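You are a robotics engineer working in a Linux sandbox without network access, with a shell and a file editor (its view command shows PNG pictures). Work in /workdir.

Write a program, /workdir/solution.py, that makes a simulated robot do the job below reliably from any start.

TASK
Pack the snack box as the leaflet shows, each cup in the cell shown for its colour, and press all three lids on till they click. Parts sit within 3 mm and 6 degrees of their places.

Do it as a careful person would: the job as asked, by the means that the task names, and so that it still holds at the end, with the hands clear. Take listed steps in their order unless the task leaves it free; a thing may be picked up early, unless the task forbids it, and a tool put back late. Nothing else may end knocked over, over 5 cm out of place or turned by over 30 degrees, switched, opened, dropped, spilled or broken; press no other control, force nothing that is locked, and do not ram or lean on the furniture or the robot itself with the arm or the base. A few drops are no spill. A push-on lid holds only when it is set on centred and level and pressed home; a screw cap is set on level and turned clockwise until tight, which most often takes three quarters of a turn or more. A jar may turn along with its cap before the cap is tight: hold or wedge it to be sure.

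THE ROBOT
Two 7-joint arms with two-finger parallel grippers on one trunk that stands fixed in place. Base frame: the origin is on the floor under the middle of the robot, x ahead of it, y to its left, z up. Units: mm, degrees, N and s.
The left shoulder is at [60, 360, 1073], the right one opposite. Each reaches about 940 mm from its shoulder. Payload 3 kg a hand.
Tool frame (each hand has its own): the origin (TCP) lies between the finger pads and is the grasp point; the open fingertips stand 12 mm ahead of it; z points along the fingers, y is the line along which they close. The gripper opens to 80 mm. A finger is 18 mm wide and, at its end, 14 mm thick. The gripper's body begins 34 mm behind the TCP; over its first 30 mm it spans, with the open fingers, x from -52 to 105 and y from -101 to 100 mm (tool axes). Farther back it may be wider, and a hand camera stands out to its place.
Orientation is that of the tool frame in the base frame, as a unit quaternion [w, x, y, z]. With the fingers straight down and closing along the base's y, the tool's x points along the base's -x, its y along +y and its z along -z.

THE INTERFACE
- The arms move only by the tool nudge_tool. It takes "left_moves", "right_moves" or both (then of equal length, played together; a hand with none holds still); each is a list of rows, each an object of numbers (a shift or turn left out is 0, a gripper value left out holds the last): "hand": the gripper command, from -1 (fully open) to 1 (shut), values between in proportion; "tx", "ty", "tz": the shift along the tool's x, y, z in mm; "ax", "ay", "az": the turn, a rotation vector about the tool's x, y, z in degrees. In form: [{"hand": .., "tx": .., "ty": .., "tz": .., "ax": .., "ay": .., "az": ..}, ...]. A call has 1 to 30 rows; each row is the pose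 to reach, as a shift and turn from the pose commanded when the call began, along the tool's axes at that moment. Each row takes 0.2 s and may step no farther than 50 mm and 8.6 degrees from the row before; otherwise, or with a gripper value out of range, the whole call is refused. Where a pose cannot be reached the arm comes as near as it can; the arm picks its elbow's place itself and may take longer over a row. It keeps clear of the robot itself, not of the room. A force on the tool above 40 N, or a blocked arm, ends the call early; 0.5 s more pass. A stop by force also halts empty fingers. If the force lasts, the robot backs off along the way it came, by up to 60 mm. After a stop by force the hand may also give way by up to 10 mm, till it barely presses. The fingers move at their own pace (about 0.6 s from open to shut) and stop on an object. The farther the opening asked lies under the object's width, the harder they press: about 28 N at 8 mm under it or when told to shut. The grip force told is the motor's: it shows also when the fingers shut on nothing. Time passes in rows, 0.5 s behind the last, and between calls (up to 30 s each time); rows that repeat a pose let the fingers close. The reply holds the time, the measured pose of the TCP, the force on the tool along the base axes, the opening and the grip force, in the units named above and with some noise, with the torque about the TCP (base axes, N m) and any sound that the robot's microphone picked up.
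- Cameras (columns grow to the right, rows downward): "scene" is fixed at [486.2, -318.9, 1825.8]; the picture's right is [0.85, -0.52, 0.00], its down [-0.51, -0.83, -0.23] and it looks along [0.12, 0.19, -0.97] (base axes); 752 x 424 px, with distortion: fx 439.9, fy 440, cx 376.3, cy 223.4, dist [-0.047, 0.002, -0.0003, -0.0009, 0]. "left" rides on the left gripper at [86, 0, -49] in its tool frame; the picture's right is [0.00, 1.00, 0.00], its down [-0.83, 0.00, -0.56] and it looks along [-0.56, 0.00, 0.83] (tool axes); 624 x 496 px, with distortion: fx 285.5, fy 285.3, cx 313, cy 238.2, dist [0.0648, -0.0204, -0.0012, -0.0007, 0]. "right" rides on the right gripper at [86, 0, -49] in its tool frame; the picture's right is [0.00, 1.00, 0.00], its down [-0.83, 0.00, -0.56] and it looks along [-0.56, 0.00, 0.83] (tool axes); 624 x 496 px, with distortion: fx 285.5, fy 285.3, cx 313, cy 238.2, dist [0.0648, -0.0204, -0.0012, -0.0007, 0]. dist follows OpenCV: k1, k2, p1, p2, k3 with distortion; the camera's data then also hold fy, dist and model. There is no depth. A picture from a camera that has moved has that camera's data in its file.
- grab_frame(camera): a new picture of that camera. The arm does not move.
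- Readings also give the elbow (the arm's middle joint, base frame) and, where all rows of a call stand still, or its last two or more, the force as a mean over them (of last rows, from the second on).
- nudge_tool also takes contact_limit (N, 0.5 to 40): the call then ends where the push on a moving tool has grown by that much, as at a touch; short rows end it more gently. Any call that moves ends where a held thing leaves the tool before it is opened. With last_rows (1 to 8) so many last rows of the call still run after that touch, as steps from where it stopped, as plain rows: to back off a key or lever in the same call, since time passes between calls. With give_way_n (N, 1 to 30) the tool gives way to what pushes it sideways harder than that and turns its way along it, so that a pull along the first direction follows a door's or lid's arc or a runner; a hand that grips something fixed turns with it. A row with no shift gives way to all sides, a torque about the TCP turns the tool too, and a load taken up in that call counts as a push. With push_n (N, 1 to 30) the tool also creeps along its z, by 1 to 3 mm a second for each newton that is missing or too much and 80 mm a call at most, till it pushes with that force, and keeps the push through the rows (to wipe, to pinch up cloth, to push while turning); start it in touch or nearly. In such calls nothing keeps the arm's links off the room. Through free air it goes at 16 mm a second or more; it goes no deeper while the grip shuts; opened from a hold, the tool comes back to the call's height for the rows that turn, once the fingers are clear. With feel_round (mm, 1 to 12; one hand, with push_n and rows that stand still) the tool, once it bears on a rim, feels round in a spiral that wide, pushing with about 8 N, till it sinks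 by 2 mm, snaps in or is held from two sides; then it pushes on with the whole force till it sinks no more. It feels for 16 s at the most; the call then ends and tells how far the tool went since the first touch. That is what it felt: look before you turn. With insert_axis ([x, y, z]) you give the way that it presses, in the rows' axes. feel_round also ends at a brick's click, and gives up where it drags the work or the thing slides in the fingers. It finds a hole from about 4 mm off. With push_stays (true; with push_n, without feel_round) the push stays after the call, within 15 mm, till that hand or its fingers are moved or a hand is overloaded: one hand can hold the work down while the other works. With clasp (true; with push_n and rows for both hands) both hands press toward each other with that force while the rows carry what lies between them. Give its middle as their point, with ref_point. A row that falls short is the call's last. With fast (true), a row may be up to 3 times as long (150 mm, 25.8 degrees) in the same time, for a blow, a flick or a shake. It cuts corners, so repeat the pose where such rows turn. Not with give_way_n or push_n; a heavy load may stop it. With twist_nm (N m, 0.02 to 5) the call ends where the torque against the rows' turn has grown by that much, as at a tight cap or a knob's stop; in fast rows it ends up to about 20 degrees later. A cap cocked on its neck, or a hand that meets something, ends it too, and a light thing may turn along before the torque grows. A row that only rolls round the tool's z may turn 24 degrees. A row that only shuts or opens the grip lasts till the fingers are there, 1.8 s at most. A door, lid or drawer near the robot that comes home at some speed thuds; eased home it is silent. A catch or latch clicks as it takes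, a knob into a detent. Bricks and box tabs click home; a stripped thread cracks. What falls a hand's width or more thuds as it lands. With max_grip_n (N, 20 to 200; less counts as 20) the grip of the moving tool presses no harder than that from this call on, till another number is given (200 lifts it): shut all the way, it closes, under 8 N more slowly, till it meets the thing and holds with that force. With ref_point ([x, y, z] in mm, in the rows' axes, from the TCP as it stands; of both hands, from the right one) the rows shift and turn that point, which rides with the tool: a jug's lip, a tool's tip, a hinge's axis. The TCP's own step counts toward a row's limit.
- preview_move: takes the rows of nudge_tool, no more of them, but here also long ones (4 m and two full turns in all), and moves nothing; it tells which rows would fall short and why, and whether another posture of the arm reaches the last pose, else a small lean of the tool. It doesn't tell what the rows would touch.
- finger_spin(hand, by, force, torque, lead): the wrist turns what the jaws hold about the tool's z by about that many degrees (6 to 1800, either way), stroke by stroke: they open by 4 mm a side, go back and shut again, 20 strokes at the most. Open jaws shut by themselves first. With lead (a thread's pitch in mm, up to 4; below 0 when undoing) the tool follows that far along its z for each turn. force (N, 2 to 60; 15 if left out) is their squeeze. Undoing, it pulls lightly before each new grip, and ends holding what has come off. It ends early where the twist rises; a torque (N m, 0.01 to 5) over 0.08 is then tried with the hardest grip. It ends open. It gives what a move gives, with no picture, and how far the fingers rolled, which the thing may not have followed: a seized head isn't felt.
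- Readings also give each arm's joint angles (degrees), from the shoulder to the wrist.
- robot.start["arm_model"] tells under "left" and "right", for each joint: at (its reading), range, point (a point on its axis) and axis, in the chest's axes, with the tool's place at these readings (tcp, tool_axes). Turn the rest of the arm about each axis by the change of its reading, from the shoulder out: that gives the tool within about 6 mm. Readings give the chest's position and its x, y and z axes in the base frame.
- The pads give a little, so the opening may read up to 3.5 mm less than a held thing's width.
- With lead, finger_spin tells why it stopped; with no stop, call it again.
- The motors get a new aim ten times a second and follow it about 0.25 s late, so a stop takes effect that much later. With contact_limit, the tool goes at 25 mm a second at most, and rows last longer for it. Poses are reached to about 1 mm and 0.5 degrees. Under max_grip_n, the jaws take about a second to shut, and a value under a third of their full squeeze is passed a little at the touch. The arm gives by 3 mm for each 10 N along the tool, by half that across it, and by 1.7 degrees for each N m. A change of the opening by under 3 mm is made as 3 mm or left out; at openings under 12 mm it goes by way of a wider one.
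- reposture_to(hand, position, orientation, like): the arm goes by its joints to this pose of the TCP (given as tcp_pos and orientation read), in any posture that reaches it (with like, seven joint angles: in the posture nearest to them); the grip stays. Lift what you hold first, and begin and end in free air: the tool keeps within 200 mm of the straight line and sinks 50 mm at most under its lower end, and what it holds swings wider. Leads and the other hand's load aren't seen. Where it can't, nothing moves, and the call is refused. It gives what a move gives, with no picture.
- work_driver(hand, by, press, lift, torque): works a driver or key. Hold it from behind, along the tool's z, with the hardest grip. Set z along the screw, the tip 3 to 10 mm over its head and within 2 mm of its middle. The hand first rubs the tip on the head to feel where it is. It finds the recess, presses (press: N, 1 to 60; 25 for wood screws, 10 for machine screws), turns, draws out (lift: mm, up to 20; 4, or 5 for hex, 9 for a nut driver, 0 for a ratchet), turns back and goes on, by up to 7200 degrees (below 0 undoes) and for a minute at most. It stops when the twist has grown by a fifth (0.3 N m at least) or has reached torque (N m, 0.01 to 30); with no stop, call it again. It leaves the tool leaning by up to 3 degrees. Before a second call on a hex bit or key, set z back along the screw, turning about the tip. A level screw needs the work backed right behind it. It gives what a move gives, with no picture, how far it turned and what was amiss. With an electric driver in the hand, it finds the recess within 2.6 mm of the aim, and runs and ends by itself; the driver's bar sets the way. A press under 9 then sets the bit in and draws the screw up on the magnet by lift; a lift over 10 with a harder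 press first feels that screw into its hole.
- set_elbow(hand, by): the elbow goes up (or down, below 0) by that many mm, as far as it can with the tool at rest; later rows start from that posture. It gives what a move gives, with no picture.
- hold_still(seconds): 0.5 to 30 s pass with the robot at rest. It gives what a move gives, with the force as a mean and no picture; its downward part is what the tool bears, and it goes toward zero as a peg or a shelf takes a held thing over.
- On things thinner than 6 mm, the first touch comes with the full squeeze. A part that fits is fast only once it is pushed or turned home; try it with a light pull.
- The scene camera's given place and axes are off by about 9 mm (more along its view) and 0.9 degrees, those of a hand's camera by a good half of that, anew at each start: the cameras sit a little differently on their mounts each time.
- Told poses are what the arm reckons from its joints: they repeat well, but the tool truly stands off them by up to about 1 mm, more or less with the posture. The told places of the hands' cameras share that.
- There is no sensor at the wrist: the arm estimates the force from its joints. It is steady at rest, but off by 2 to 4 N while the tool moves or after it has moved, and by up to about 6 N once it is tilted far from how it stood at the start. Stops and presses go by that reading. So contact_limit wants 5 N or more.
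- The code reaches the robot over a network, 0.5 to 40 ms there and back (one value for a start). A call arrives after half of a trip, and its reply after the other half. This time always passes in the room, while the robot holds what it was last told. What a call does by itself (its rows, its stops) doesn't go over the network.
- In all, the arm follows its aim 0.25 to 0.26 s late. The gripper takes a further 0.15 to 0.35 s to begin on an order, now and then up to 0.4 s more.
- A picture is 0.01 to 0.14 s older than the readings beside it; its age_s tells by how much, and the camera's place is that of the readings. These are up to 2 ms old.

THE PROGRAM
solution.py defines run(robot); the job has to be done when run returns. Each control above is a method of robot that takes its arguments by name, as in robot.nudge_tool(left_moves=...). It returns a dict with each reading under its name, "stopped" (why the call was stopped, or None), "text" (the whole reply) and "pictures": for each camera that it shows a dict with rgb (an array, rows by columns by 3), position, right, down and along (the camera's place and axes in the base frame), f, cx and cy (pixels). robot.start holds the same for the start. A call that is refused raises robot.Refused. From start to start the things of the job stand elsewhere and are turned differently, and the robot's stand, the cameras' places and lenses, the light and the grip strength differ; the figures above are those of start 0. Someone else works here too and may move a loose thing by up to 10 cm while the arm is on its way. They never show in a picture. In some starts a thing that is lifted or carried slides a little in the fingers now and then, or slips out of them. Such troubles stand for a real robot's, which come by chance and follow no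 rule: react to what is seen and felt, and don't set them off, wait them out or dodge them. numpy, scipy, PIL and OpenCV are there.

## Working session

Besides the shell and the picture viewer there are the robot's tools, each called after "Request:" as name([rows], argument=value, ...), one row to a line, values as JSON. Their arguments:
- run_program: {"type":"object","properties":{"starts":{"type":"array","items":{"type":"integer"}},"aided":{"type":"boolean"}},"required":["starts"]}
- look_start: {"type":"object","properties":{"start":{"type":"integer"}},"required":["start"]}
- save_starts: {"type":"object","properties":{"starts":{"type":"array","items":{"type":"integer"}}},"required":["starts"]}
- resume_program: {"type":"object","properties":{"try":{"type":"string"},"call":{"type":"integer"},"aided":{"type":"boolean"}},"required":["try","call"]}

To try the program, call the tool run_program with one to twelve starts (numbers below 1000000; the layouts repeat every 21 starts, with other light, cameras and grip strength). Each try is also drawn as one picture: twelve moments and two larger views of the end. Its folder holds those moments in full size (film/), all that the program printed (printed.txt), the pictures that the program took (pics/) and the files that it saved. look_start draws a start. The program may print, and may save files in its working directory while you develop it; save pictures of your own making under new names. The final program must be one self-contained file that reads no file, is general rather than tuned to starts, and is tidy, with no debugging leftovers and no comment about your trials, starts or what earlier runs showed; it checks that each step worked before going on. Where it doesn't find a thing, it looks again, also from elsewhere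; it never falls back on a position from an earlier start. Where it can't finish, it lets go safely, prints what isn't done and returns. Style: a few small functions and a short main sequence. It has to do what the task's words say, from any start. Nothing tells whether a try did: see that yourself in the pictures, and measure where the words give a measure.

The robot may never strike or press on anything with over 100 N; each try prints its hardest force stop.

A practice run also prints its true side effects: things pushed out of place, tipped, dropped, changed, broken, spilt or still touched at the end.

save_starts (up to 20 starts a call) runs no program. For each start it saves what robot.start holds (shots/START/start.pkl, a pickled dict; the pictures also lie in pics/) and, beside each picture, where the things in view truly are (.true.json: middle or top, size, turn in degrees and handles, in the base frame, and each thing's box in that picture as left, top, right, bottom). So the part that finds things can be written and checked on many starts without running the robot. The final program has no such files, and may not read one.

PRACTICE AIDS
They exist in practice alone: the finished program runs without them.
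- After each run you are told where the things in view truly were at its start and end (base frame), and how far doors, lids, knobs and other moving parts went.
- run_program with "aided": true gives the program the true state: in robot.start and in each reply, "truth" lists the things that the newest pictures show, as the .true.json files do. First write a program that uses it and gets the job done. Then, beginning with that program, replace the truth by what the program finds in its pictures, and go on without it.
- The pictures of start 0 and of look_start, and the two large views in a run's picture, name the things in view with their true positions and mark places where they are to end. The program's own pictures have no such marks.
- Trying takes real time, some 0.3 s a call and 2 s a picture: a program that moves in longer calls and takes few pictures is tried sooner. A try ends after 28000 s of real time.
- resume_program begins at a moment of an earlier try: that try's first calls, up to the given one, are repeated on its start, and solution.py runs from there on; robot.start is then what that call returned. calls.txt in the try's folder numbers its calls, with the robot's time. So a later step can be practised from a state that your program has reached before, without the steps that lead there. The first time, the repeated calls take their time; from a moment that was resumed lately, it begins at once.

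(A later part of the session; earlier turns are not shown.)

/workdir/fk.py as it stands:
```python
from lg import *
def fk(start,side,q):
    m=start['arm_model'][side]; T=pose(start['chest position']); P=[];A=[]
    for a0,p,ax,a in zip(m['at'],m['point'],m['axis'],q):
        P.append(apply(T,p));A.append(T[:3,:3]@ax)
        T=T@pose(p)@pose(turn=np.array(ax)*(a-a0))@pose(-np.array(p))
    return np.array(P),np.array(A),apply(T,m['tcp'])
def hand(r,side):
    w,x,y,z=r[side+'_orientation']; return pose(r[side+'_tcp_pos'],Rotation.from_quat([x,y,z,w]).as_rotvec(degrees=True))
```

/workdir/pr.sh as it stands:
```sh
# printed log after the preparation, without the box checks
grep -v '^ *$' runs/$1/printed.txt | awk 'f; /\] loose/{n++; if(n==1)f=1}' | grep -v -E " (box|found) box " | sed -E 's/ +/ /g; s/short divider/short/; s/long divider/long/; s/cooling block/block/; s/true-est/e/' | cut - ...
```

```bash
cd /workdir && cat src/6_job.py src/9_dev.py drop.txt
```

```text
# ---------------------------------------------------------------- finding and picking

@dataclass
class Load:
    """A part in the fingers: its pose in the tool frame, and the hand's pose that puts it back."""
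    kind: Kind
    width: float
    held: np.ndarray
    source: np.ndarray


@dataclass(eq=False)
class Step:
    """A part, its place in the box's frame, and from how far above that it is let go."""
    kind: Kind
    slot: np.ndarray
    drop: float = 1
    pot: "Step" = None
    clicked: bool = False
    error: tuple = (0, 0)

    @property
    def aim(self):
        """Where the part is taken: a dip lid goes to its pot as that was last seen."""
        return pose((*self.pot.error, 0)) @ self.slot if self.pot else self.slot


def strays(bench, kind, views, middle, radius):
    """Poses of parts of this kind that are not yet accounted for, each with how likely it is the lost one."""
    for view, (other, T) in product(views, bench.things()[1:]):
        if other.colour == kind.colour:
            view.hide(other.body, T, 9)
    note("search", kind, flat(*middle[:2], TABLE), views)
    return [(belief(kind, T, views) - norm(centre(kind, T) - bench.last_seen) / 2500
             - max(0, centre(kind, T)[0] - bench.left.far + 60) / 120, right_way_up(kind, T, views), views)
            for T in stray_poses(kind, views, middle, radius)
            if -4 < centre(kind, T)[2] - TABLE < 110 and on_table(views, T)]


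def search(bench, kind):
    """Look for a part from three sides of the point where it was lost, then all over the table."""
    point, middle = bench.last_seen, bench.box[:2, 3]
    arm = bench.arm_for(point)
    views = [arm.look_from(arm.vantage(np.array([*point[:2], TABLE + 20]), 280, [turn], 15))
             for turn in (50, 0, -60)]
    found = strays(bench, kind, views, point, 250)
    for arm in (arm, bench.other(arm)):
        if all(item[0] < .72 for item in found):
            found += strays(bench, kind, survey(bench, arm, middle), middle + (30, 250 * arm.sign), 380)
    share, T, views = max(found, key=lambda item: item[0], default=(0, None, None))
    if share > .6:
        note("stray", kind, T, views)
        return T
    others = [item for item in bench.loose if item[0].colour != kind.colour]
    if len(others) == len(bench.loose):
        raise Lost(f"the {kind.name} is not to be seen")
    bench.loose = others
    raise Trouble("it may lie on a part of its own colour")


def urgency(bench, kind, T):
    """Low for a part that is best taken first: near the box, on top of others, and not fallen over."""
    return norm(T[:2, 3] - bench.box[:2, 3]) - 10 * centre(kind, T)[2] + 450 * fallen(kind, T)


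def locate(bench, kind):
    """The arm that is to fetch a part of this kind, its view of it and the part's pose."""
    known = [n for n, (other, _) in enumerate(bench.loose) if other is kind]
    if not known:
        raise Trouble("it has not been found yet", bench.box[:3, 3])
    _, guess = bench.loose.pop(min(known, key=lambda n: urgency(bench, *bench.loose[n])))
    bench.last_seen = centre(kind, guess)
    arm = bench.arm_for(bench.last_seen)
    if bench.looker is not arm:
        find_box(bench, arm)
    view = arm.look_from(arm.vantage(bench.last_seen, 200 + kind.height / 2))
    T = settle(kind, guess, [view], .5)
    note("locate", kind, T, [view], guess)
    if support(view, kind, T) < (.6 if kind is LID else .5):
        raise Trouble("it is no longer where it was")
    return arm, view, T


def seize(bench, arm, kind, T, grasp, width, first):
    """Look at a part once more from close by and close the fingers on it."""
    arm.travel(backed(T @ grasp, 55))
    views, other = [first, arm.look()], bench.other(arm)
    for view in views:
        view.hide(hand_pieces(other.opening), other.pose)
    if other.load or covers(BOX, bench.box, T[:3, 3], 0):
        T = fit(kind, T, views, (2, 2, 2) + (2 if other.load else .5,) * 3, about=T @ kind.middle)
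    else:
        T = settle(kind, T, views, 1)
    note("pick", kind, T, views)
    if min(support(view, kind, T) for view in views) < (.55 if kind is LID else .4):
        raise Trouble("it is no longer where it was")
    goal = T @ grasp
    bench.tried.append(goal)
    arm.grip(width + (14 if fallen(kind, T) else 16))
    arm.reach(backed(goal, 50))
    touched = arm.move(goal, 4, contact_limit=7)
    if gap(arm.pose, goal) > 7:
        raise Trouble("the fingers did not get round it")
    if touched:
        arm.move(backed(arm.aim, -1.5))
    arm.grip(width - 9)
    if abs(arm.opening - width) > 4 or arm.opening < 1.2:
        raise Trouble("the fingers missed it")
    bench.tried.pop()
    arm.load = Load(kind, arm.opening, inv(grasp), goal)


def hand_over(bench, giver, kind, T, first, side, width, grasp, turn, meeting):
    """Take up a fallen part and pass it to the other hand, which takes it from its top."""
    taker = bench.other(giver)
    seize(bench, giver, kind, T, side, width, first)
    giver.move(raised(giver.aim, 110), 25)
    view = giver.look()
    side_now = inv(fit(kind, giver.pose @ inv(side), [view], (3, 1, 4, 10, 8, 2), (16, 10, 6, 4, 3, 2), giver.pose)) @ giver.pose
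    note("lifted", kind, giver.pose @ inv(side_now), [view], giver.pose @ inv(side))
    giver.travel(meeting @ side)
    held = giver.pose @ inv(side_now) @ turn
    seize(bench, taker, kind, held, grasp, kind.width, taker.look_from(backed(held @ grasp, 110)))
    taker.load.source = taker.drawn_in(flat(*centre(kind, T)[:2], TABLE + TRAY, heading(taker.aim)) @ grasp, SPAN)
    giver.grip(width + 16)
    giver.move(backed(giver.aim, 70), 20)
    return bench.use(taker)


def drag(bench, arm, hand, shift):
    """Set the shut fingers on a part that cannot be held where it is, and draw it aside."""
    bench.dragged.append((backed(hand, -12)[:3, 3], shift))
    arm.travel(raised(hand, 55))
    arm.grip(0)
    arm.move(raised(hand, -10), 3, contact_limit=6)
    arm.move(raised(arm.aim, -2.5))
    arm.move(pose(shift) @ arm.aim, 5, push_n=5, contact_limit=14)
    arm.move(raised(arm.aim, 50), 15)


def pick(bench, step):
    """Take the step's part; gives the arm that holds it."""
    kind = step.kind
    arm, view, T = locate(bench, kind)
    cost, *plan = (plan_handover if fallen(kind, T) else plan_grasp)(bench, arm, step, T)
    easy = 40 if kind in DIVIDERS and tilt(T) > 20 else 120
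    if cost > easy:
        effort, hand, shift = plan_drag(bench, arm, kind, T, view)
        note("drag", round(effort), shift)
        if effort < HOPELESS and cost > min(effort + easy, HOPELESS):
            drag(bench, arm, hand, shift)
            raise Trouble("it had to be drawn clear first", arm.pose[:3, 3])
    if cost > HOPELESS:
        raise Lost(f"the hands cannot get at the {kind.name}")
    if fallen(kind, T):
        return hand_over(bench, arm, kind, T, view, *plan)
    seize(bench, arm, kind, *plan, kind.width, view)
    return arm


# ---------------------------------------------------------------- placing

def box_in_place(bench, arm):
    """Whether the box stands where it did; the other hand looks where the load blocks the view."""
    own = arm.load.kind not in (BLOCK, LID)
    view = (arm if own else bench.other(arm)).look()
    view.hide(arm.load.kind.body, arm.pose @ arm.load.held, 14)
    if not own:
        view.hide(hand_pieces(arm.opening), arm.pose, 12)
    for step in bench.packed:
        if step.kind.round:
            view.hide(step.kind.body, bench.box @ step.slot)
    T = box_shift(bench, view, .5 if own else .25)
    if T is None or gap(T, bench.box) > 6:
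        return False
    if own:
        bench.box = T
    return True


def way_in(arm, step, slot, held):
    """The hand's poses from over a place down to it. A divider dips one corner into its groove,
    feels for the wall there and only then comes level."""
    depth = TABLE + RIM - slot[2, 3]
    if step.kind not in DIVIDERS:
        return [raised(slot, up) @ inv(held) for up in (depth + 20, step.drop)]
    half = step.kind.pieces[0][:, 0].max()
    ways = [[slot @ pose((end * (half + out), 0, up + 7), (0, end * lean, 0)) @ pose((-end * half, 0, -7)) @ inv(held)
             for out, up, lean in ((-.3, depth + 15, 6), (-.3, depth - 7, 6), (2.2, depth - 7, 6),
                                   (1.2, depth - 7, 6), (1.2, depth - 8, 0), (1.2, step.drop, 0))]
            for end in (1, -1)]
    return min(ways, key=lambda way: arm.strain(way[0]))


def lower(arm, step, slot):
    """Lower the load into a place; False where it lands on something on the way."""
    first, *way = way_in(arm, step, slot, arm.load.held)
    arm.reach(first)
    touched = any(arm.move(T, 2 if gap(T, arm.aim) < 24 else 4, contact_limit=7) for T in way)
    note("short by", touched, screw(inv(way[-1]) @ arm.pose))
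    if touched and arm.pose[2, 3] - way[-1][2, 3] > (1.5 if step.kind is BLOCK else 20):
        arm.move(raised(arm.aim, max(0, first[2, 3] - arm.aim[2, 3])), 10)
        return False
    return True


def place(bench, arm, step):
    """Carry the load over its place and set it in, feeling about where it catches on an edge."""
    slot = step.aim @ plan_drop(arm, step.kind, arm.load.held, bench.box @ step.slot)[1]
    over = raised(slot, RIM + 25 - slot[2, 3]) @ inv(arm.load.held)
    bench.use(arm).travel(bench.box @ over)
    if not box_in_place(bench, arm):
        find_box(bench, bench.use(bench.other(arm)))
        bench.use(arm).travel(bench.box @ over)
    arm.clicked = False
    if not any(lower(arm, step, bench.box @ slot @ pose((x, y, 0)))
               for x, y in ((0, 0), (0, 1.2), (0, -1.2), (2, 0), (-2, 0))):
        raise Trouble("it does not go into its place")
    bench.last_seen = arm.pose[:3, 3]
    release(arm)


def release(arm):
    arm.grip(arm.opening + (7 if arm.load and arm.load.kind is BLOCK else 10))
    arm.move(backed(arm.aim, 50), 15)


def let_go(bench):
    """Set down what a hand still holds, and lift the hands clear."""
    for arm in sorted(bench.arms, key=lambda arm: arm.load is not None):
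        if arm.load:
            bench.use(arm).travel(raised(arm.load.source, 40))
            arm.move(raised(arm.load.source, -10), 4, contact_limit=7)
            bench.last_seen = arm.pose[:3, 3]
        if arm.opening < 75:
            release(arm)


def press(bench, arm, step):
    """Push on a lid's middle with the shut fingers, harder and harder till it clicks."""
    T = down(apply(bench.box @ step.aim, (0, 0, step.kind.height + 12)), heading(arm.pose))
    arm.grip(0)
    arm.reach(raised(T, 14))
    arm.move(raised(T, -4), 1, contact_limit=5)
    for force in (10, 15, 20, 25, 30, 30):
        if not arm.clicked:
            arm.send([{}] * 6, push_n=force)
            note("press", force, arm.clicked, arm.pose[2, 3] - T[2, 3])
    step.clicked = arm.clicked
    arm.move(raised(T, 30), 15)
    if not step.clicked:
        raise Trouble("it did not click")


# ---------------------------------------------------------------- checking

def inspect(bench, arm, step):
    """A picture of a packed part, and its pose in the box's frame."""
    kind, T = step.kind, bench.box @ step.slot
    top, across = apply(T, (0, 0, kind.height)), (heading(T) + 90 - arm.bearing(T[:3, 3])) * arm.sign
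    view = arm.look_from(arm.vantage(top, 200, (across, across + 180), 20) if kind in DIVIDERS
                         else arm.vantage(top, 200, steepest=0))
    box = box_shift(bench, view)
    if box is not None:
        bench.box, bench.looker = box, arm
    elif kind is not LID:
        view = find_box(bench, arm)
    spread = ((1, .3, 5, .3, 4, .3) if kind in DIVIDERS else (3, 3, 4, 3, 3, 3) if kind is BLOCK
              else (3, 3, .5, .5, .5, 3))
    T = fit(kind, bench.box @ step.slot, [view], spread)
    note("after", kind, T, [view], bench.box @ step.slot)
    return view, inv(bench.box) @ T


def seated(step, T):
    """Whether a pose in the box's frame is the step's place, near enough to be left or centred."""
    shift = T[:3, 3] - step.slot[:3, 3]
    square = step.kind.round or abs(wrap(2 * (heading(T) - heading(step.slot)))) < 10
    return max(abs(shift)) < 8 and shift[2] < 4 and tilt(T) < 5 and square


def confirm(bench, arm, step):
    """Check that the part sits in its place, and slide a cup or a lidded pot to its cell's middle."""
    kind, bench.last_seen = step.kind, apply(bench.box, step.slot[:3, 3])
    for good in (1.3, 1.3, 1.8, 2.2, 2.8):
        view, T = inspect(bench, arm, step)
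        if support(view, kind, bench.box @ T) < (.7 if kind.round else .4) or not seated(step, T):
            raise Trouble("it does not sit in its place")
        step.error = (T - step.slot)[:2, 3]
        if not kind.round or norm(step.error) < good:
            return
        note("centring", step.error)
        seize(bench, arm, kind, *plan_grasp(bench, arm, step, bench.box @ T)[1:], kind.width, view)
        arm.move(pose(-bench.box[:3, :2] @ step.error) @ arm.aim, 1)
        release(arm)
    raise Trouble("it does not stay in its cell's middle")


def account_for(bench, step, T):
    """Note a part that was found again: as loose, or as packed where it sits in a place of its kind."""
    for other in STEPS:
        if (other.kind is step.kind and other not in bench.packed and seated(other, inv(bench.box) @ T)
                and (other.clicked or other.kind not in LIDS)):
            return bench.packed.append(other)
    bench.loose.append((step.kind, T))


# ---------------------------------------------------------------- the job

def pack(bench, step):
    """Get one part into its place, finding it again after each mishap."""
    for attempt in range(12):
        try:
            if attempt:
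                let_go(bench)
                account_for(bench, step, search(bench, step.kind))
            if step in bench.packed:
                return confirm(bench, bench.use(bench.looker), step) if step.kind.round else None
            arm = pick(bench, step)
            place(bench, arm, step)
            if step.kind in LIDS:
                press(bench, arm, step)
            confirm(bench, arm, step)
            return bench.packed.append(step)
        except Trouble as trouble:
            print(f"{step.kind.name}: {trouble}")
            bench.last_seen = bench.last_seen if trouble.point is None else trouble.point
            bench.packed = [other for other in bench.packed if other is not step]
    raise Lost(f"the {step.kind.name} could not be packed")


POTS = [Step(POT, flat(0, y, DECK)) for y in (33.3, -33.3)]
STEPS = ([Step(SHORT, flat(x, 0, FLOOR, 90)) for x in (33, -33)]
         + [Step(BLOCK, flat(x, 0, FLOOR, 90), drop) for x, drop in ((-66.3, 42), (0, 24), (66.3, 42))]
         + [Step(LONG, flat(0, 0, DECK))]
         + [Step(kind, flat(x, y, DECK)) for kind, x, y in (
             (OLIVE, -66.3, 33.3), (CHEESE, 66.3, -33.3), (CUCUMBER, 66.3, 33.3), (PEPPER, -66.3, -33.3))]
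         + POTS + [Step(DIP_LID, raised(pot.slot, 36), 2, pot) for pot in POTS]
         + [Step(LID, flat(0, 0, 45), 2)])


def run(robot):
    bench = Bench(robot)
    try:
        prepare(bench)
        for step in STEPS:
            pack(bench, step)
    except (Lost, Trouble, robot.Refused) as reason:
        print(f"Stopped, as {reason}. Not done:", ", ".join(s.kind.name for s in STEPS if s not in bench.packed))
    with suppress(Trouble, robot.Refused):
        let_go(bench)
    for arm in bench.arms:
        with suppress(Trouble, robot.Refused):
            arm.travel(bench.home(arm))

# ---------------------------------------------------------------- practice-only logging
import pickle, sys, traceback, time
np.set_printoptions(linewidth=250, suppress=True, precision=1)
LOG, NOTES = [], []
def desc(T):
    return f"({T[0,3]:.1f},{T[1,3]:.1f},{T[2,3]:.1f}) y{heading(T):.1f} t{tilt(T):.1f}"
def note(what, *a):
    if a and isinstance(a[0], Kind):
        kind, T, views = a[:3]
        s = f"{what} {kind.name} {desc(T)} sup {[round(float(support(v, kind, T)), 2) for v in views]}"
        if len(a) > 3: s += f" off {screw(inv(a[3]) @ T)}"
        truth = next((r['truth'] for n, k, r in LOG[::-1] if isinstance(r, dict) and 'truth' in r), None)
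        if truth:
            truth = truth['things'] if isinstance(truth, dict) else truth
            mid = apply(T, (0, 0, 27 if kind is BOX else kind.height / 2))
            c = [t for t in truth if t['name'].endswith(kind.name)]
            if c:
                t = min(c, key=lambda t: norm(t['centre'] - mid))
                s += f" | true-est {t['centre'] - mid} y{t['yaw']} t{t['tilt']}"
        NOTES.append((what, kind.name, T, [(v.index, v.hand, v.arm.mount, v.gap) for v in views]))
        print(f"[{len(LOG)}] n{len(NOTES) - 1}", s)
    else:
        print(f"[{len(LOG)}]", what, *a)
_init = View.__init__
def _vinit(self, picture, arm):
    _init(self, picture, arm); self.index, self.gap = len(LOG) - 1, arm.opening
View.__init__ = _vinit
class Tap:
    def __init__(s, robot):
        s.robot, s.start, s.Refused = robot, robot.start, robot.Refused
    def __getattr__(s, name):
        def call(**kw):
            r = getattr(s.robot, name)(**kw)
            LOG.append((name, kw, r))
            odd = [l for l in r['text'].split('\n') if not l.startswith(('t:', 'left_', 'right_', 'chest', 'taken', 'left joints', 'right joints'))]
            side = 'left' if 'left_moves' in kw else 'right'
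            odd = [l for l in odd if not l.startswith("stops so far")]
            if name != "set_elbow" and odd or VERBOSE and name == 'nudge_tool' and (len(kw) > 1 or 'hand' in kw[side + '_moves'][0]):
                print(f"   [{len(LOG) - 1}] {side} t{r.get('t')}", {k: v for k, v in kw.items() if 'moves' not in k}, r.get(side + '_tcp_pos'), 'F', r.get(side + '_contact_force'), 'open', r.get(side + '_opening'), r.get(side + '_gripper_force'), ' / '.join(odd).replace(': the force on the tool changed by as much as was asked', ' TOUCH').split('; the commanded')[0][:230])
            return r
        return call
VERBOSE = False
exec(DEV)
_run = run
def run(robot):
    try:
        _run(Tap(robot))
    except Exception:
        traceback.print_exc(file=sys.stdout)
    pickle.dump((robot.start, LOG, NOTES), open('log.pkl', 'wb'))
    print('cpu', time.process_time(), '\n' + ' ' * 3000)
# test harness: lets go of chosen parts during the carry, once each
_place, _dropped, ALL = place, set(), list(STEPS)
STEPS[:] = [ALL[n] for n in globals().get('KEEP', range(15))]
_rng = np.random.default_rng()
DROPS = [n for n in DROPS if _rng.random() < globals().get("P", 1)]
def place(bench, arm, step):
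    if ALL.index(step) in DROPS and step not in _dropped:
        _dropped.add(step)
        start = arm.aim
        way = list(arm.path(arm.lifted(start), 25))
        arm.aim = way[-1]
        slot = step.slot @ plan_drop(arm, step.kind, arm.load.held, bench.box @ step.slot)[1]
        rest = list(arm.path(arm.lifted(bench.box @ slot @ inv(arm.load.held)), 25))
        arm.aim = start
        k = len(way) - 2 + int(_rng.random() ** 1.3 * len(rest) * .7)
        poses = (way + rest)[:k + 4]
        if step.kind in CUPS and globals().get('TIP'):
            k = max(k, len(way)); poses = (way + rest)[:k]
            arm.move(poses[-1], 25); start = arm.aim
            poses, k = [raised(start, 4 * n) @ pose(turn=(0, 8 * n, 0)) for n in (1, 2, 3, 4, 5, 5, 5, 5)], 5
        rows = [dict(zip(ROW, screw(inv(start) @ T).tolist())) for T in poses]
        for row in rows[k:]:
            row['hand'] = float(np.clip(1 - (arm.opening + 14) / 40, -1, 1))
        arm.load = None
        arm.send(rows[:30])
        raise Trouble(f"TEST drop at row {k}/{len(way)}+{len(rest)}", arm.pose[:3, 3])
    return _place(bench, arm, step)
_pack = pack
def pack(bench, step):
    try:
        _pack(bench, step)
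    except Lost as e:
        print("TEST gave up:", step.kind.name, e)
        let_go(bench)
        if step.kind in DIVIDERS + (BLOCK,) or step.kind is POT: raise
```

```bash
cd /workdir && cat pq.sh; sh pq.sh 018_start40 | tail -90
```

```text
# short log
sh pr.sh $1 ${2:-150} | grep -v -E "\] n[0-9]+ (search|locate)|\] grasp" | sed -E 's/stops so far: [0-9]+(, the hardest at [0-9]+ N)?//; s/stopped in row [0-9]+ \([a-z]+ hand\)//; s/contact_limit/cl/' | grep -v -E "^ \[[0-9]+\] (left|right) t[0-9.]+ \{\}.* [0-9.]+ *$"
short: it slipped out of the right hand
[106] n15 stray short (639.5,16.3,744.7) y-6.2 t0.0 sup [1.0, 0.96, 0.93] | e [ 0.5 -0.3 -0.7] y-6.0 t0
[110] n17 pick short (660.2,-184.4,748.3) y0.2 t0.0 sup [0.96, 1.0] | e [-0.2 -0.6 -0.3] y0.0 t0
[124] short by False [0.2 0. 0.1 0. 0.2 0.1]
[130] n20 after short (648.2,82.9,743.0) y-6.6 t0.6 sup [0.93] off [ 0. -0.1 -1. 0.1 -0.6 0. ] | e [ 0. -0.9 1. ] y-6.0 t0
[139] n24 pick block (639.9,239.7,748.2) y13.5 t0.0 sup [1.0, 1.0] | e [ 1.1 -0.7 -0.2] y-77.0 t0
block: TEST drop at row 4/4+8
[154] n26 stray block (641.9,228.4,748.0) y11.6 t0.0 sup [1.0, 1.0, 0.97] | e [ 1.1 -0.4 -0. ] y-79.0 t0
[159] n28 pick block (642.0,228.2,748.6) y11.7 t0.0 sup [0.97, 1.0] | e [ 1. -0.2 -0.6] y-79.0 t0
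[169] short by False [ 0.3 0. 0.1 0.1 -0. -0.1]
[175] n31 after block (651.9,115.6,742.6) y-6.6 t0.6 sup [0.93] off [ 0.2 0.9 -1.4 -0.1 -0.6 -0.1] | e [0.2 0.4 1.4] y-97.0 t0
[180] n33 pick block (663.5,341.9,748.6) y-1.9 t0.0 sup [1.0, 1.0] | e [ 0.5 0.1 -0.6] y-92.0 t0
[199] short by False [ 0.2 0.5 0.2 0.2 -0.2 0.1]
[205] n38 after block (643.6,49.8,742.2) y-6.7 t0.8 sup [0.7] off [-0.2 -0.2 -1.8 -0.7 -0.4 -0. ] | e [0.5 0. 1.8] y-97.0 t0
[210] n40 pick block (666.6,429.8,748.7) y-1.9 t0.0 sup [1.0, 1.0] | e [ 0.4 0.2 -0.7] y-92.0 t0
block: TEST drop at row 4/4+20
[225] n42 stray block (664.3,410.8,748.7) y-2.0 t0.0 sup [0.99, 1.0, 1.0] | e [ 0.7 -0.8 -0.7] y-92.0 t0
[230] n44 pick block (664.4,411.1,748.6) y-2.0 t0.0 sup [1.0, 1.0] | e [ 0.6 -1.1 -0.6] y-92.0 t0
[240] short by False [-0.3 0.2 -0.1 0.1 -0. -0.1]
[246] n47 after block (636.7,-16.2,741.9) y-6.4 t1.1 sup [0.9] off [ 0.6 -0.7 -2.1 -0.6 -0.9 0.3] | e [0.5 0. 2.1] y-97.0 t0
[256] n51 pick long (700.5,-103.9,747.0) y0.2 t0.0 sup [1.0, 1.0] | e [-0.5 -1.1 1.2] y0.0 t0
 [261] right t424.8 {} [690.2, -76.7, 842.9] F [1.8, -0.7, 0.2] open 0.0 20.1 : the held thing left the tool
long: it slipped out of the right hand
[272] n53 stray long (696.2,-86.7,749.7) y-176.8 t105.6 sup [0.84, 0.88, 0.89] | e [ 0.6 -0.5 0. ] y3.0 t103
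[274] handover 6.3 [1, 1, 34] [85. -4. 13.] [ 0. 0. 21.] [0. 0. 0.] [560. 51. 930.]
[277] n55 pick long (695.9,-86.8,749.4) y-176.6 t105.3 sup [0.82, 0.85] | e [ 0.9 -0.5 0.2] y3.0 t103
 [279] right t456.3 {'cl': 7} [780.3, -68.7, 770.4] F [-2.4, -1.9, 1.5] open 40.0 0.0  TOUCH
long: the fingers did not get round it
[291] n57 stray long (696.5,-86.4,749.8) y-176.8 t106.0 sup [0.83, 0.9, 0.88] | e [ 0.3 -0.8 0. ] y3.0 t103
[293] handover 43.7 [34, 47, 50] [56. -4. 13.] [-18. 0. 21.] [0. 0. 0.] [560. 51. 930.]
[293] drag 40 [90. 0. 0.]
[297] n59 pick long (695.9,-86.4,748.8) y-176.4 t104.6 sup [0.84, 0.85] | e [ 0.9 -0.9 0.7] y3.0 t103
 [299] right t498.1 {'cl': 7} [751.2, -70.1, 761.3] F [-0.7, -0.4, 2.9] open 40.0 0.7  TOUCH
long: the fingers did not get round it
[311] n61 stray long (696.4,-86.7,748.1) y-176.6 t104.6 sup [0.83, 0.9, 0.87] | e [ 0.4 -0.6 1.3] y3.0 t103
[313] handover 53.5 [48, 49, 98] [85. -4. 13.] [ 0. 0. 21.] [0. 0. 0.] [560. 51. 930.]
[313] drag 39 [90. 0. 0.]
[316] n63 pick long (695.7,-86.9,748.9) y-176.5 t104.6 sup [0.82, 0.85] | e [ 1.1 -0.3 0.6] y3.0 t103
 [318] right t538.5 {'cl': 7} [779.9, -68.5, 770.8] F [0.2, -0.5, 1.3] open 40.9 0.0  TOUCH
long: the fingers did not get round it
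[330] n65 stray long (696.0,-86.6,750.3) y-176.7 t106.0 sup [0.85, 0.9, 0.87] | e [ 0.8 -0.6 -0.5] y3.0 t103
[332] handover 79.4 [70, 75, 91] [56. -4. 13.] [-18. 0. 21.] [0. 0. 0.] [560. 51. 930.]
[332] drag 40 [90. 0. 0.]
[336] n67 pick long (696.1,-86.5,749.0) y-176.4 t104.7 sup [0.82, 0.85] | e [ 0.8 -0.7 0.5] y3.0 t103
 [338] right t580.9 {'cl': 7} [751.2, -70.2, 761.2] F [0.2, 1.6, 0.9] open 40.0 0.2  TOUCH
long: the fingers did not get round it
[350] n69 stray long (696.4,-86.4,749.6) y-176.8 t105.4 sup [0.84, 0.89, 0.89] | e [ 0.4 -0.8 0. ] y3.0 t103
[352] handover 101.7 [92, 99, 99] [85. -6. 12.] [-18. 0. 21.] [0. 0. 0.] [560. 51. 930.]
[352] drag 40 [90. 0. 0.]
 [356] right t624.7 {'cl': 6} [696.3, -79.2, 764.4] F [0.3, 1.4, 1.7] open 0.0 21.4  TOUCH
 [358] right t628.8 {'push_n': 5, 'cl': 14} [752.9, -75.8, 758.7] F [2.3, 0.8, 0.8] open 0.0 21.0  TOUCH
long: it had to be drawn clear first
[370] n72 stray long (725.9,-85.5,741.0) y159.0 t90.0 sup [0.83, 0.88, 0.91] | e [ 0.5 -1.2 0. ] y2.0 t90
[372] handover 8.0 [1, 61, 73] [85. -9. 14.] [-18. 0. 21.] [0. 0. 0.] [560. 51. 930.]
[375] n74 pick long (725.4,-85.7,741.1) y-125.0 t90.0 sup [0.85, 0.89] | e [ 1. -1. -0.1] y2.0 t90
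 [377] right t662.6 {'cl': 7} [807.4, -69.2, 762.5] F [0.2, -0.2, 1.6] open 41.5 0.1  TOUCH
long: the fingers did not get round it
[389] n76 stray long (725.6,-85.6,743.8) y-178.3 t95.3 sup [0.83, 0.88, 0.9] | e [ 0.8 -1.1 -1.5] y2.0 t90
[391] handover 57.7 [50, 74, 85] [85. -8. 13.] [-18. 0. 21.] [0. 0. 0.] [560. 51. 930.]
[391] drag 28 [90. 0. 0.]
[394] n78 pick long (725.4,-85.8,742.9) y-178.2 t93.9 sup [0.84, 0.89] | e [ 1. -0.9 -1. ] y2.0 t90
 [396] right t703.0 {'cl': 7} [806.5, -69.6, 763.3] F [-0.8, 0.4, 0.2] open 41.5 0.1  TOUCH
long: the fingers did not get round it
[408] n80 stray long (725.9,-85.3,741.8) y-178.3 t94.5 sup [0.82, 0.86, 0.9] | e [ 0.5 -1.4 0.2] y2.0 t90
[410] handover 90.0 [73, 83, 87] [40. -6. 13.] [18. 0. 23.] [0. 0. 0.] [560. 51. 930.]
[410] drag 27 [90. 0. 0.]
 [414] right t746.1 {'cl': 6} [725.5, -78.5, 758.9] F [-1.2, 1.9, 0.9] open 0.0 19.6  TOUCH
 [416] right t748.0 {'push_n': 5, 'cl': 14} [730.2, -78.6, 758.8] F [-1.6, 2.9, 2.2] open 0.0 20.3  TOUCH
long: it had to be drawn clear first
[428] n83 stray long (732.4,-85.0,743.0) y-177.8 t93.6 sup [0.82, 0.88, 0.9] | e [ 0.1 -0.7 -1.2] y2.0 t90
[430] handover 76.2 [69, 74, 74] [85. -9. 13.] [-18. 0. 21.] [0. 0. 0.] [560. 51. 930.]
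[430] drag 72 [-58.7 -12.5 0. ]
[433] n85 pick long (732.3,-85.2,741.7) y-177.6 t93.2 sup [0.84, 0.92] | e [ 0.2 -0.5 0. ] y2.0 t90
 [435] right t786.3 {'cl': 7} [813.7, -68.0, 762.4] F [0.0, -0.5, 1.4] open 40.9 0.0  TOUCH
long: the fingers did not get round it
[447] n87 stray long (732.7,-84.9,743.7) y-177.7 t95.7 sup [0.83, 0.88, 0.9] | e [-0.2 -0.7 -1.4] y2.0 t90
[449] handover 82.1 [74, 75, 77] [56. -6. 13.] [-18. 0. 21.] [0. 0. 0.] [560. 51. 930.]
[449] drag 72 [-58.7 -12.5 0. ]
[452] n89 pick long (731.6,-85.1,742.3) y-177.6 t94.4 sup [0.79, 0.8] | e [ 1. -0.6 -0.2] y2.0 t90
 [454] right t828.1 {'cl': 7} [786.9, -69.5, 761.2] F [0.8, 0.5, 3.3] open 41.1 0.1  TOUCH
long: the fingers did not get round it
[466] n91 stray long (732.7,-84.9,741.8) y171.4 t90.0 sup [0.82, 0.87, 0.9] | e [-0.1 -0.9 -0.8] y2.0 t90
[468] handover 112.5 [96, 115, 115] [40. -7. 14.] [18. 0. 23.] [0. 0. 0.] [560. 51. 930.]
[468] drag 72 [-58.7 -12.5 0. ]
 [471] right t872.5 {'cl': 6} [736.4, -77.7, 758.6] F [-1.5, 2.7, 0.6] open 0.0 21.0  TOUCH
 [473] right t875.7 {'push_n': 5, 'cl': 14} [702.9, -82.9, 759.3] F [-0.7, 4.0, 1.0] open 0.0 20.4  TOUCH
long: it had to be drawn clear first
TEST gave up: long the long divider could not be packed
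Stopped, as the long could not be packed. Not done: long divider, olive cup, cheese cup, cucumber cup, pepper cup, hummus pot, hummus pot, dip lid, di
cpu 159.679800551 
```

```bash
cd /workdir && cat full.py show.py t21.py; python3 full.py 018_start40:74; ls runs/018_start40 runs/018_start40/film | head -40
```

```text
# python3 full.py run:n[:k] ... -> tmp/a.jpg, whole pictures with the noted outline (green: borne out)
from fk import *
ims=[];lab=[];cur=None
for a in sys.argv[1:]:
    run,n,*k=a.split(':')
    if run!=cur: start,LOG,NOTES=load(run); cur=run
    what,name,T,vs=NOTES[int(n)]; kind=KINDS[name]
    for j in ([int(k[0])] if k else range(len(vs))):
        v=mkview(*vs[j]); im=(v.rgb*1.2).copy(); _,px,nr,_=outline(v,kind,T)
        if len(px):
            off=edge_offsets(v,kind.colour,px,nr,3)
            for p,o in zip(px,off): cv2.circle(im,tuple(np.round(p).astype(int).tolist()),1,(0,1,0) if abs(o)<2 else (1,0,1),-1)
        ims.append(u8(im)); lab.append(f"{run[4:]} {n} {what}")
sheet(ims,'a.jpg',min(3,len(ims)),.8,lab)
# python3 show.py run:n[:k] ... -> tmp/a.jpg, crops round the noted pose
from fk import *
ims=[];lab=[];cur=None
for a in sys.argv[1:]:
    run,n,*k=a.split(':')
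    if run!=cur: start,LOG,NOTES=load(run); cur=run
    what,name,T,vs=NOTES[int(n)]; kind=KINDS[name]
    for j in ([int(k[0])] if k else range(len(vs))):
        v=mkview(*vs[j]); s=1.5
        im=cv2.resize(v.rgb*1.15,None,fx=s,fy=s,interpolation=cv2.INTER_CUBIC)
        for p in outline(v,kind,T)[1][::2]: cv2.circle(im,tuple(np.round((p+.5)*s-.5).astype(int).tolist()),1,(1,0,1),-1)
        u=np.clip((v.project(centre(kind,T))*s).astype(int),0,[int(624*s),int(496*s)]); h=200
        ims.append(u8(np.pad(im,((h,h),(h,h),(0,0)))[u[1]:u[1]+2*h,u[0]:u[0]+2*h])); lab.append(f"{run[4:]} {n} {what}")
sheet(ims,'a.jpg',min(4,len(ims)),1,lab)
from fk import *
run=sys.argv[1]; start,LOG,NOTES=load(run)
ims=[];lab=[]
for i in map(int,sys.argv[2:]):
    ims.append(pic(i)['rgb']); lab.append(str(i))
sheet(ims,'a.jpg',min(3,len(ims)),.8,lab)
runs/018_start40:
calls.txt
film
film.png
log.pkl
pics
printed.txt
solution.py

runs/018_start40/film:
00_0s.png
01_26s.png
02_70s.png
03_98s.png
04_156s.png
05_200s.png
06_280s.png
07_348s.png
08_491s.png
09_616s.png
10_809s.png
11_890s.png
```

View /workdir/tmp/a.jpg

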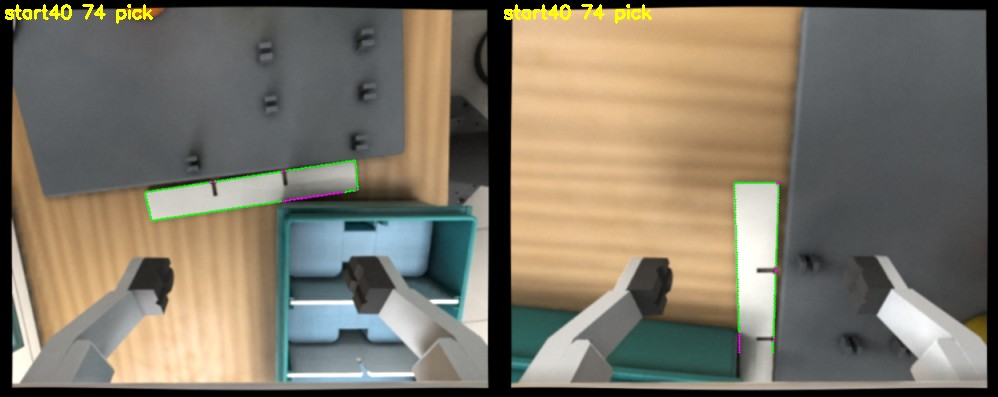

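```bash
cd /workdir && sh pq.sh 018_start43 260 | grep -A48 "long: TEST"
```

```text
long: TEST drop at row 2/4+11
[241] n47 stray long (596.0,-190.9,751.5) y-175.0 t107.8 sup [0.99, 0.99, 0.99] | e [ 1.2 -0.1 -0.2] y5.0 t103
[243] handover 10.8 [1, 1, 36] [-85. -5. 12.] [18. 0. 22.] [0. 0. 0.] [560. 1. 930.]
[246] n49 pick long (597.4,-191.2,751.7) y-175.1 t107.7 sup [0.9, 0.97] | e [-0.3 0.1 -0.5] y5.0 t103
 [248] right t407.4 {'cl': 7} [516.8, -185.3, 772.0] F [-0.5, 0.7, -0.3] open 40.0 0.0  TOUCH
long: the fingers did not get round it
[259] n51 stray long (596.1,-190.9,750.1) y-174.9 t107.6 sup [0.99, 0.99, 0.99] | e [ 1.1 -0.1 1.1] y5.0 t103
[261] handover 49.9 [46, 46, 46] [85. -3. 13.] [ 0. 0. 21.] [0. 0. 0.] [560. 1. 930.]
[261] drag 10 [-28.3 20.6 0. ]
 [264] right t443.5 {'cl': 6} [597.1, -181.8, 765.1] F [-0.5, 0.4, 2.3] open 0.0 24.8  TOUCH
long: it had to be drawn clear first
[278] n54 stray long (585.6,-180.2,741.8) y-179.0 t93.5 sup [1.0, 0.99, 0.99] | e [ 0.7 -0.5 0. ] y1.0 t90
[280] handover 9.0 [3, 4, 59] [-85. -9. 13.] [-18. 0. 21.] [0. 0. 0.] [ 620. -109. 930.]
[283] n56 pick long (586.2,-180.8,742.7) y-179.0 t92.3 sup [0.97, 0.96] | e [ 0. 0.1 -1.2] y1.0 t90
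 [285] right t479.1 {'cl': 7} [504.3, -168.2, 762.1] F [-0.5, -0.8, 1.2] open 41.2 0.1  TOUCH
long: the fingers did not get round it
[296] n58 stray long (585.6,-180.2,741.6) y-179.1 t93.9 sup [0.99, 0.99, 0.99] | e [ 0.6 -0.5 0.4] y1.0 t90
[298] handover 54.7 [48, 52, 60] [-85. -9. 13.] [-18. 0. 21.] [0. 0. 0.] [ 620. -109. 930.]
[298] drag 9 [-17.5 30.3 0. ]
 [301] right t515.7 {'cl': 6} [589.7, -172.5, 758.1] F [-1.1, 0.1, -0.1] open 0.0 23.8  TOUCH
long: it had to be drawn clear first
[315] n61 stray long (576.7,-162.4,740.8) y0.9 t87.8 sup [0.99, 0.99, 0.99] | e [ 0.6 -0.3 -0.3] y1.0 t90
[317] handover 13.7 [8, 8, 48] [-85. -9. 14.] [-18. 0. 21.] [0. 0. 0.] [ 560. -109. 930.]
[320] n63 pick long (577.1,-162.6,741.3) y1.0 t87.9 sup [0.97, 0.96] | e [ 0.1 -0.1 -0.8] y1.0 t90
 [322] right t552.1 {'cl': 7} [492.6, -150.2, 754.3] F [-1.9, 0.3, 2.2] open 42.0 0.1 : the force on the tool passed its limit at 40 N (the readings are from after the stop)
long: : the force on the tool passed its limit at 40 N (the readings are from after the stop); the commanded pose is now the measured one
[333] n65 stray long (576.7,-162.3,742.0) y-179.1 t92.9 sup [0.99, 0.99, 0.99] | e [ 0.6 -0.4 -0.3] y1.0 t90
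[335] handover 54.9 [49, 49, 55] [-56. -7. 13.] [-18. 0. 21.] [0. 0. 0.] [560. 1. 930.]
[335] drag 10 [-17.5 30.3 0. ]
 [339] right t590.1 {'cl': 6} [577.2, -155.5, 758.1] F [-1.5, -1.1, 0.4] open 0.0 24.6  TOUCH
long: it had to be drawn clear first
[353] n68 stray long (567.1,-145.7,740.1) y-155.4 t90.0 sup [0.99, 0.99, 0.99] | e [ 0. -0. 0.9] y1.0 t90
[355] handover 17.0 [5, 11, 11] [-85. -9. 14.] [-18. 0. 21.] [0. 0. 0.] [ 560. -109. 930.]
[358] n70 pick long (568.1,-145.9,741.0) y120.6 t90.0 sup [0.97, 0.96] | e [-0.9 0.2 -0. ] y1.0 t90
 [360] right t627.1 {'cl': 7} [483.1, -133.3, 754.2] F [-1.1, 0.2, 0.4] open 42.0 0.1  TOUCH
[365] n71 lifted long (567.2,-145.9,855.7) y-95.6 t90.5 sup [0.55] off [-0.6 -2.4 -0.1 -0.5 -0.1 -4.4] | e [ 0. 0.1 -5.6] y1.0 t90
[372] n72 pick long (559.8,-105.9,929.0) y179.7 t48.5 sup [1.0, 1.0] | e [ 0. -0.9 -1.2] y-10.0 t48
[390] short by False [-0.2 0.1 -1.5 -0.1 -0.2 -0.1]
[396] n75 after long (662.5,1.7,764.2) y-171.4 t0.3 sup [1.0] off [-0.2 -0. 0.2 -0.2 0.2 0. ] | e [0.6 0.3 0.1] y-172.0 t0
[405] n79 pick olive cup (508.0,-437.1,747.6) y-0.0 t0.0 sup [1.0, 1.0] | e [-0. 0.1 0.4] y-25.0 t0
[416] short by False [ 0.5 -0.2 -0.1 -0.2 -0.1 0.2]
[422] n82 after olive cup (733.1,-22.3,764.3) y-171.5 t0.0 sup [1.0] off [-0.6 0.9 0.3 -0. -0. 0. ] | e [-0.1 -0.7 -0.3] y24.0 t0
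[426] n84 pick cheese cup (606.2,-347.2,747.6) y50.0 t0.0 sup [1.0, 1.0] | e [-0.2 0.2 0.4] y-90.0 t0
[436] short by False [-0.1 0.5 0.3 0.1 0.1 -0.1]
[442] n87 after cheese cup (592.4,25.3,764.3) y-171.5 t0.0 sup [1.0] off [-0.5 -0.8 0.3 0. -0. 0.1] | e [-0.4 -0.3 -0.3] y-86.0 t0
[446] n89 pick cucumber cup (522.0,-347.6,747.3) y30.0 t0.0 sup [1.0, 1.0] | e [ 0. -0.4 0.7] y-90.0 t0
cucumber cup: TEST drop at row 3/4+16
[461] n91 stray cucumber cup (521.5,-348.4,749.0) y-0.3 t0.0 sup [1.0, 1.0, 1.0] | e [ 0.5 0.4 -1. ] y-90.0 t0
[465] n93 pick cucumber cup (521.9,-348.3,747.6) y29.7 t0.0 sup [1.0, 1.0] | e [0.1 0.3 0.4] y-90.0 t0
```

```bash
cd /workdir && for r in $(ls runs | grep -E "^01[2-8]"); do echo "$r: $(grep -h -E "slipped out|left the tool;" runs/$r/printed.txt | grep -v '^ ' | cut -d: -f1 | tr '\n' ',')"; done; cat ed.py; cat t16.py | head -60
```

```text
012_start17: 
012_start9: 
013_start3: 
013_start9: 
014_start3: 
014_start6: 
014_start9: 
015_start17: 
015_start7: cooling block,
016_start21: 
016_start22: 
016_start23: 
016_start25: 
016_start26: hummus pot,
016_start28: cooling block,cooling block,cooling block,cooling block,
016_start29: cheese cup,
016_start31: cooling block,
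016_start34: 
016_start36: 
016_start38: 
016_start39: 
017_start23: 
017_start24: 
017_start25: 
017_start27: 
017_start28: short divider,pepper cup,
017_start30: 
017_start31: 
017_start32: 
017_start38: 
017_start39: 
018_start33: 
018_start35: short divider,pepper cup,dip lid,
018_start37: hummus pot,box lid,
018_start40: short divider,long divider,
018_start42: cheese cup,
018_start43: hummus pot,
def sub(f,a,b,n=1):
    f='/workdir/src/'+f; s=open(f).read(); assert s.count(a)==n or n==0 and a in s,(f,a,s.count(a)); open(f,'w').write(s.replace(a,b))
def between(f,a,b,new):
    f='/workdir/src/'+f; s=open(f).read(); i=s.index(a); j=s.index(b,i) if b else len(s); open(f,'w').write(s[:i]+new+s[j:])
# offline: plan handover and drag for logged stray poses
from fk import *
np.set_printoptions(precision=1)
def note(*a): print('  ',*a)
import offl; offl.note=note
def state(run,n):
    global start,LOG,NOTES
    start,LOG,NOTES=load(run); what,name,T,vs=NOTES[n]; kind=KINDS[name]; views=[mkview(*v) for v in vs]
    class R: pass
    R.start=start; b=Bench(R); b.box=[x[2] for x in NOTES[:n] if x[1]=='box'][-1]
    seen={}
    for i in range(vs[0][0]+1):
        for t in truth(i) if 'truth' in LOG[i][2] else []: pass
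    th=[t for i in range(max(0,vs[0][0]-6),vs[0][0]+1) for t in truth(i)]
    for t in th:
        k=[k for k in KINDS.values() if t['name'].endswith(k.name) and k is not BOX]
        if not k or t['tilt']>20: continue
        P=flat(*t['centre'][:2],t['foot_top_z'][0],t['yaw']+90*(k[0] is BLOCK))
        if not any(norm(P[:2,3]-Q[:2,3])<8 and kk is k[0] for kk,Q in b.loose) and norm(centre(k[0],P)-centre(kind,T))>8: b.loose.append((k[0],P))
    return b,kind,T,views
if __name__=='__main__':
  for a in sys.argv[1:]:
    run,n=a.split(':'); b,kind,T,views=state(run,int(n)); arm=b.left if T[1,3]>b.box[1,3] else b.right
    step=[s for s in STEPS if s.kind is kind][-1]; t=time.time()
    print(a,kind.name,desc(T),'difficulty',round(difficulty(b,arm,kind,T,b.obstacles())))
    try: plan_handover(b,arm,step,T)
    except Lost as e: print(e)
    print('  ',round(time.time()-t,1),'s'); t=time.time()
    c,hand,shift=plan_drag(b,arm,kind,T,views[0]); print("  drag",round(c),shift,desc(hand),round(time.time()-t,1),"s")
```

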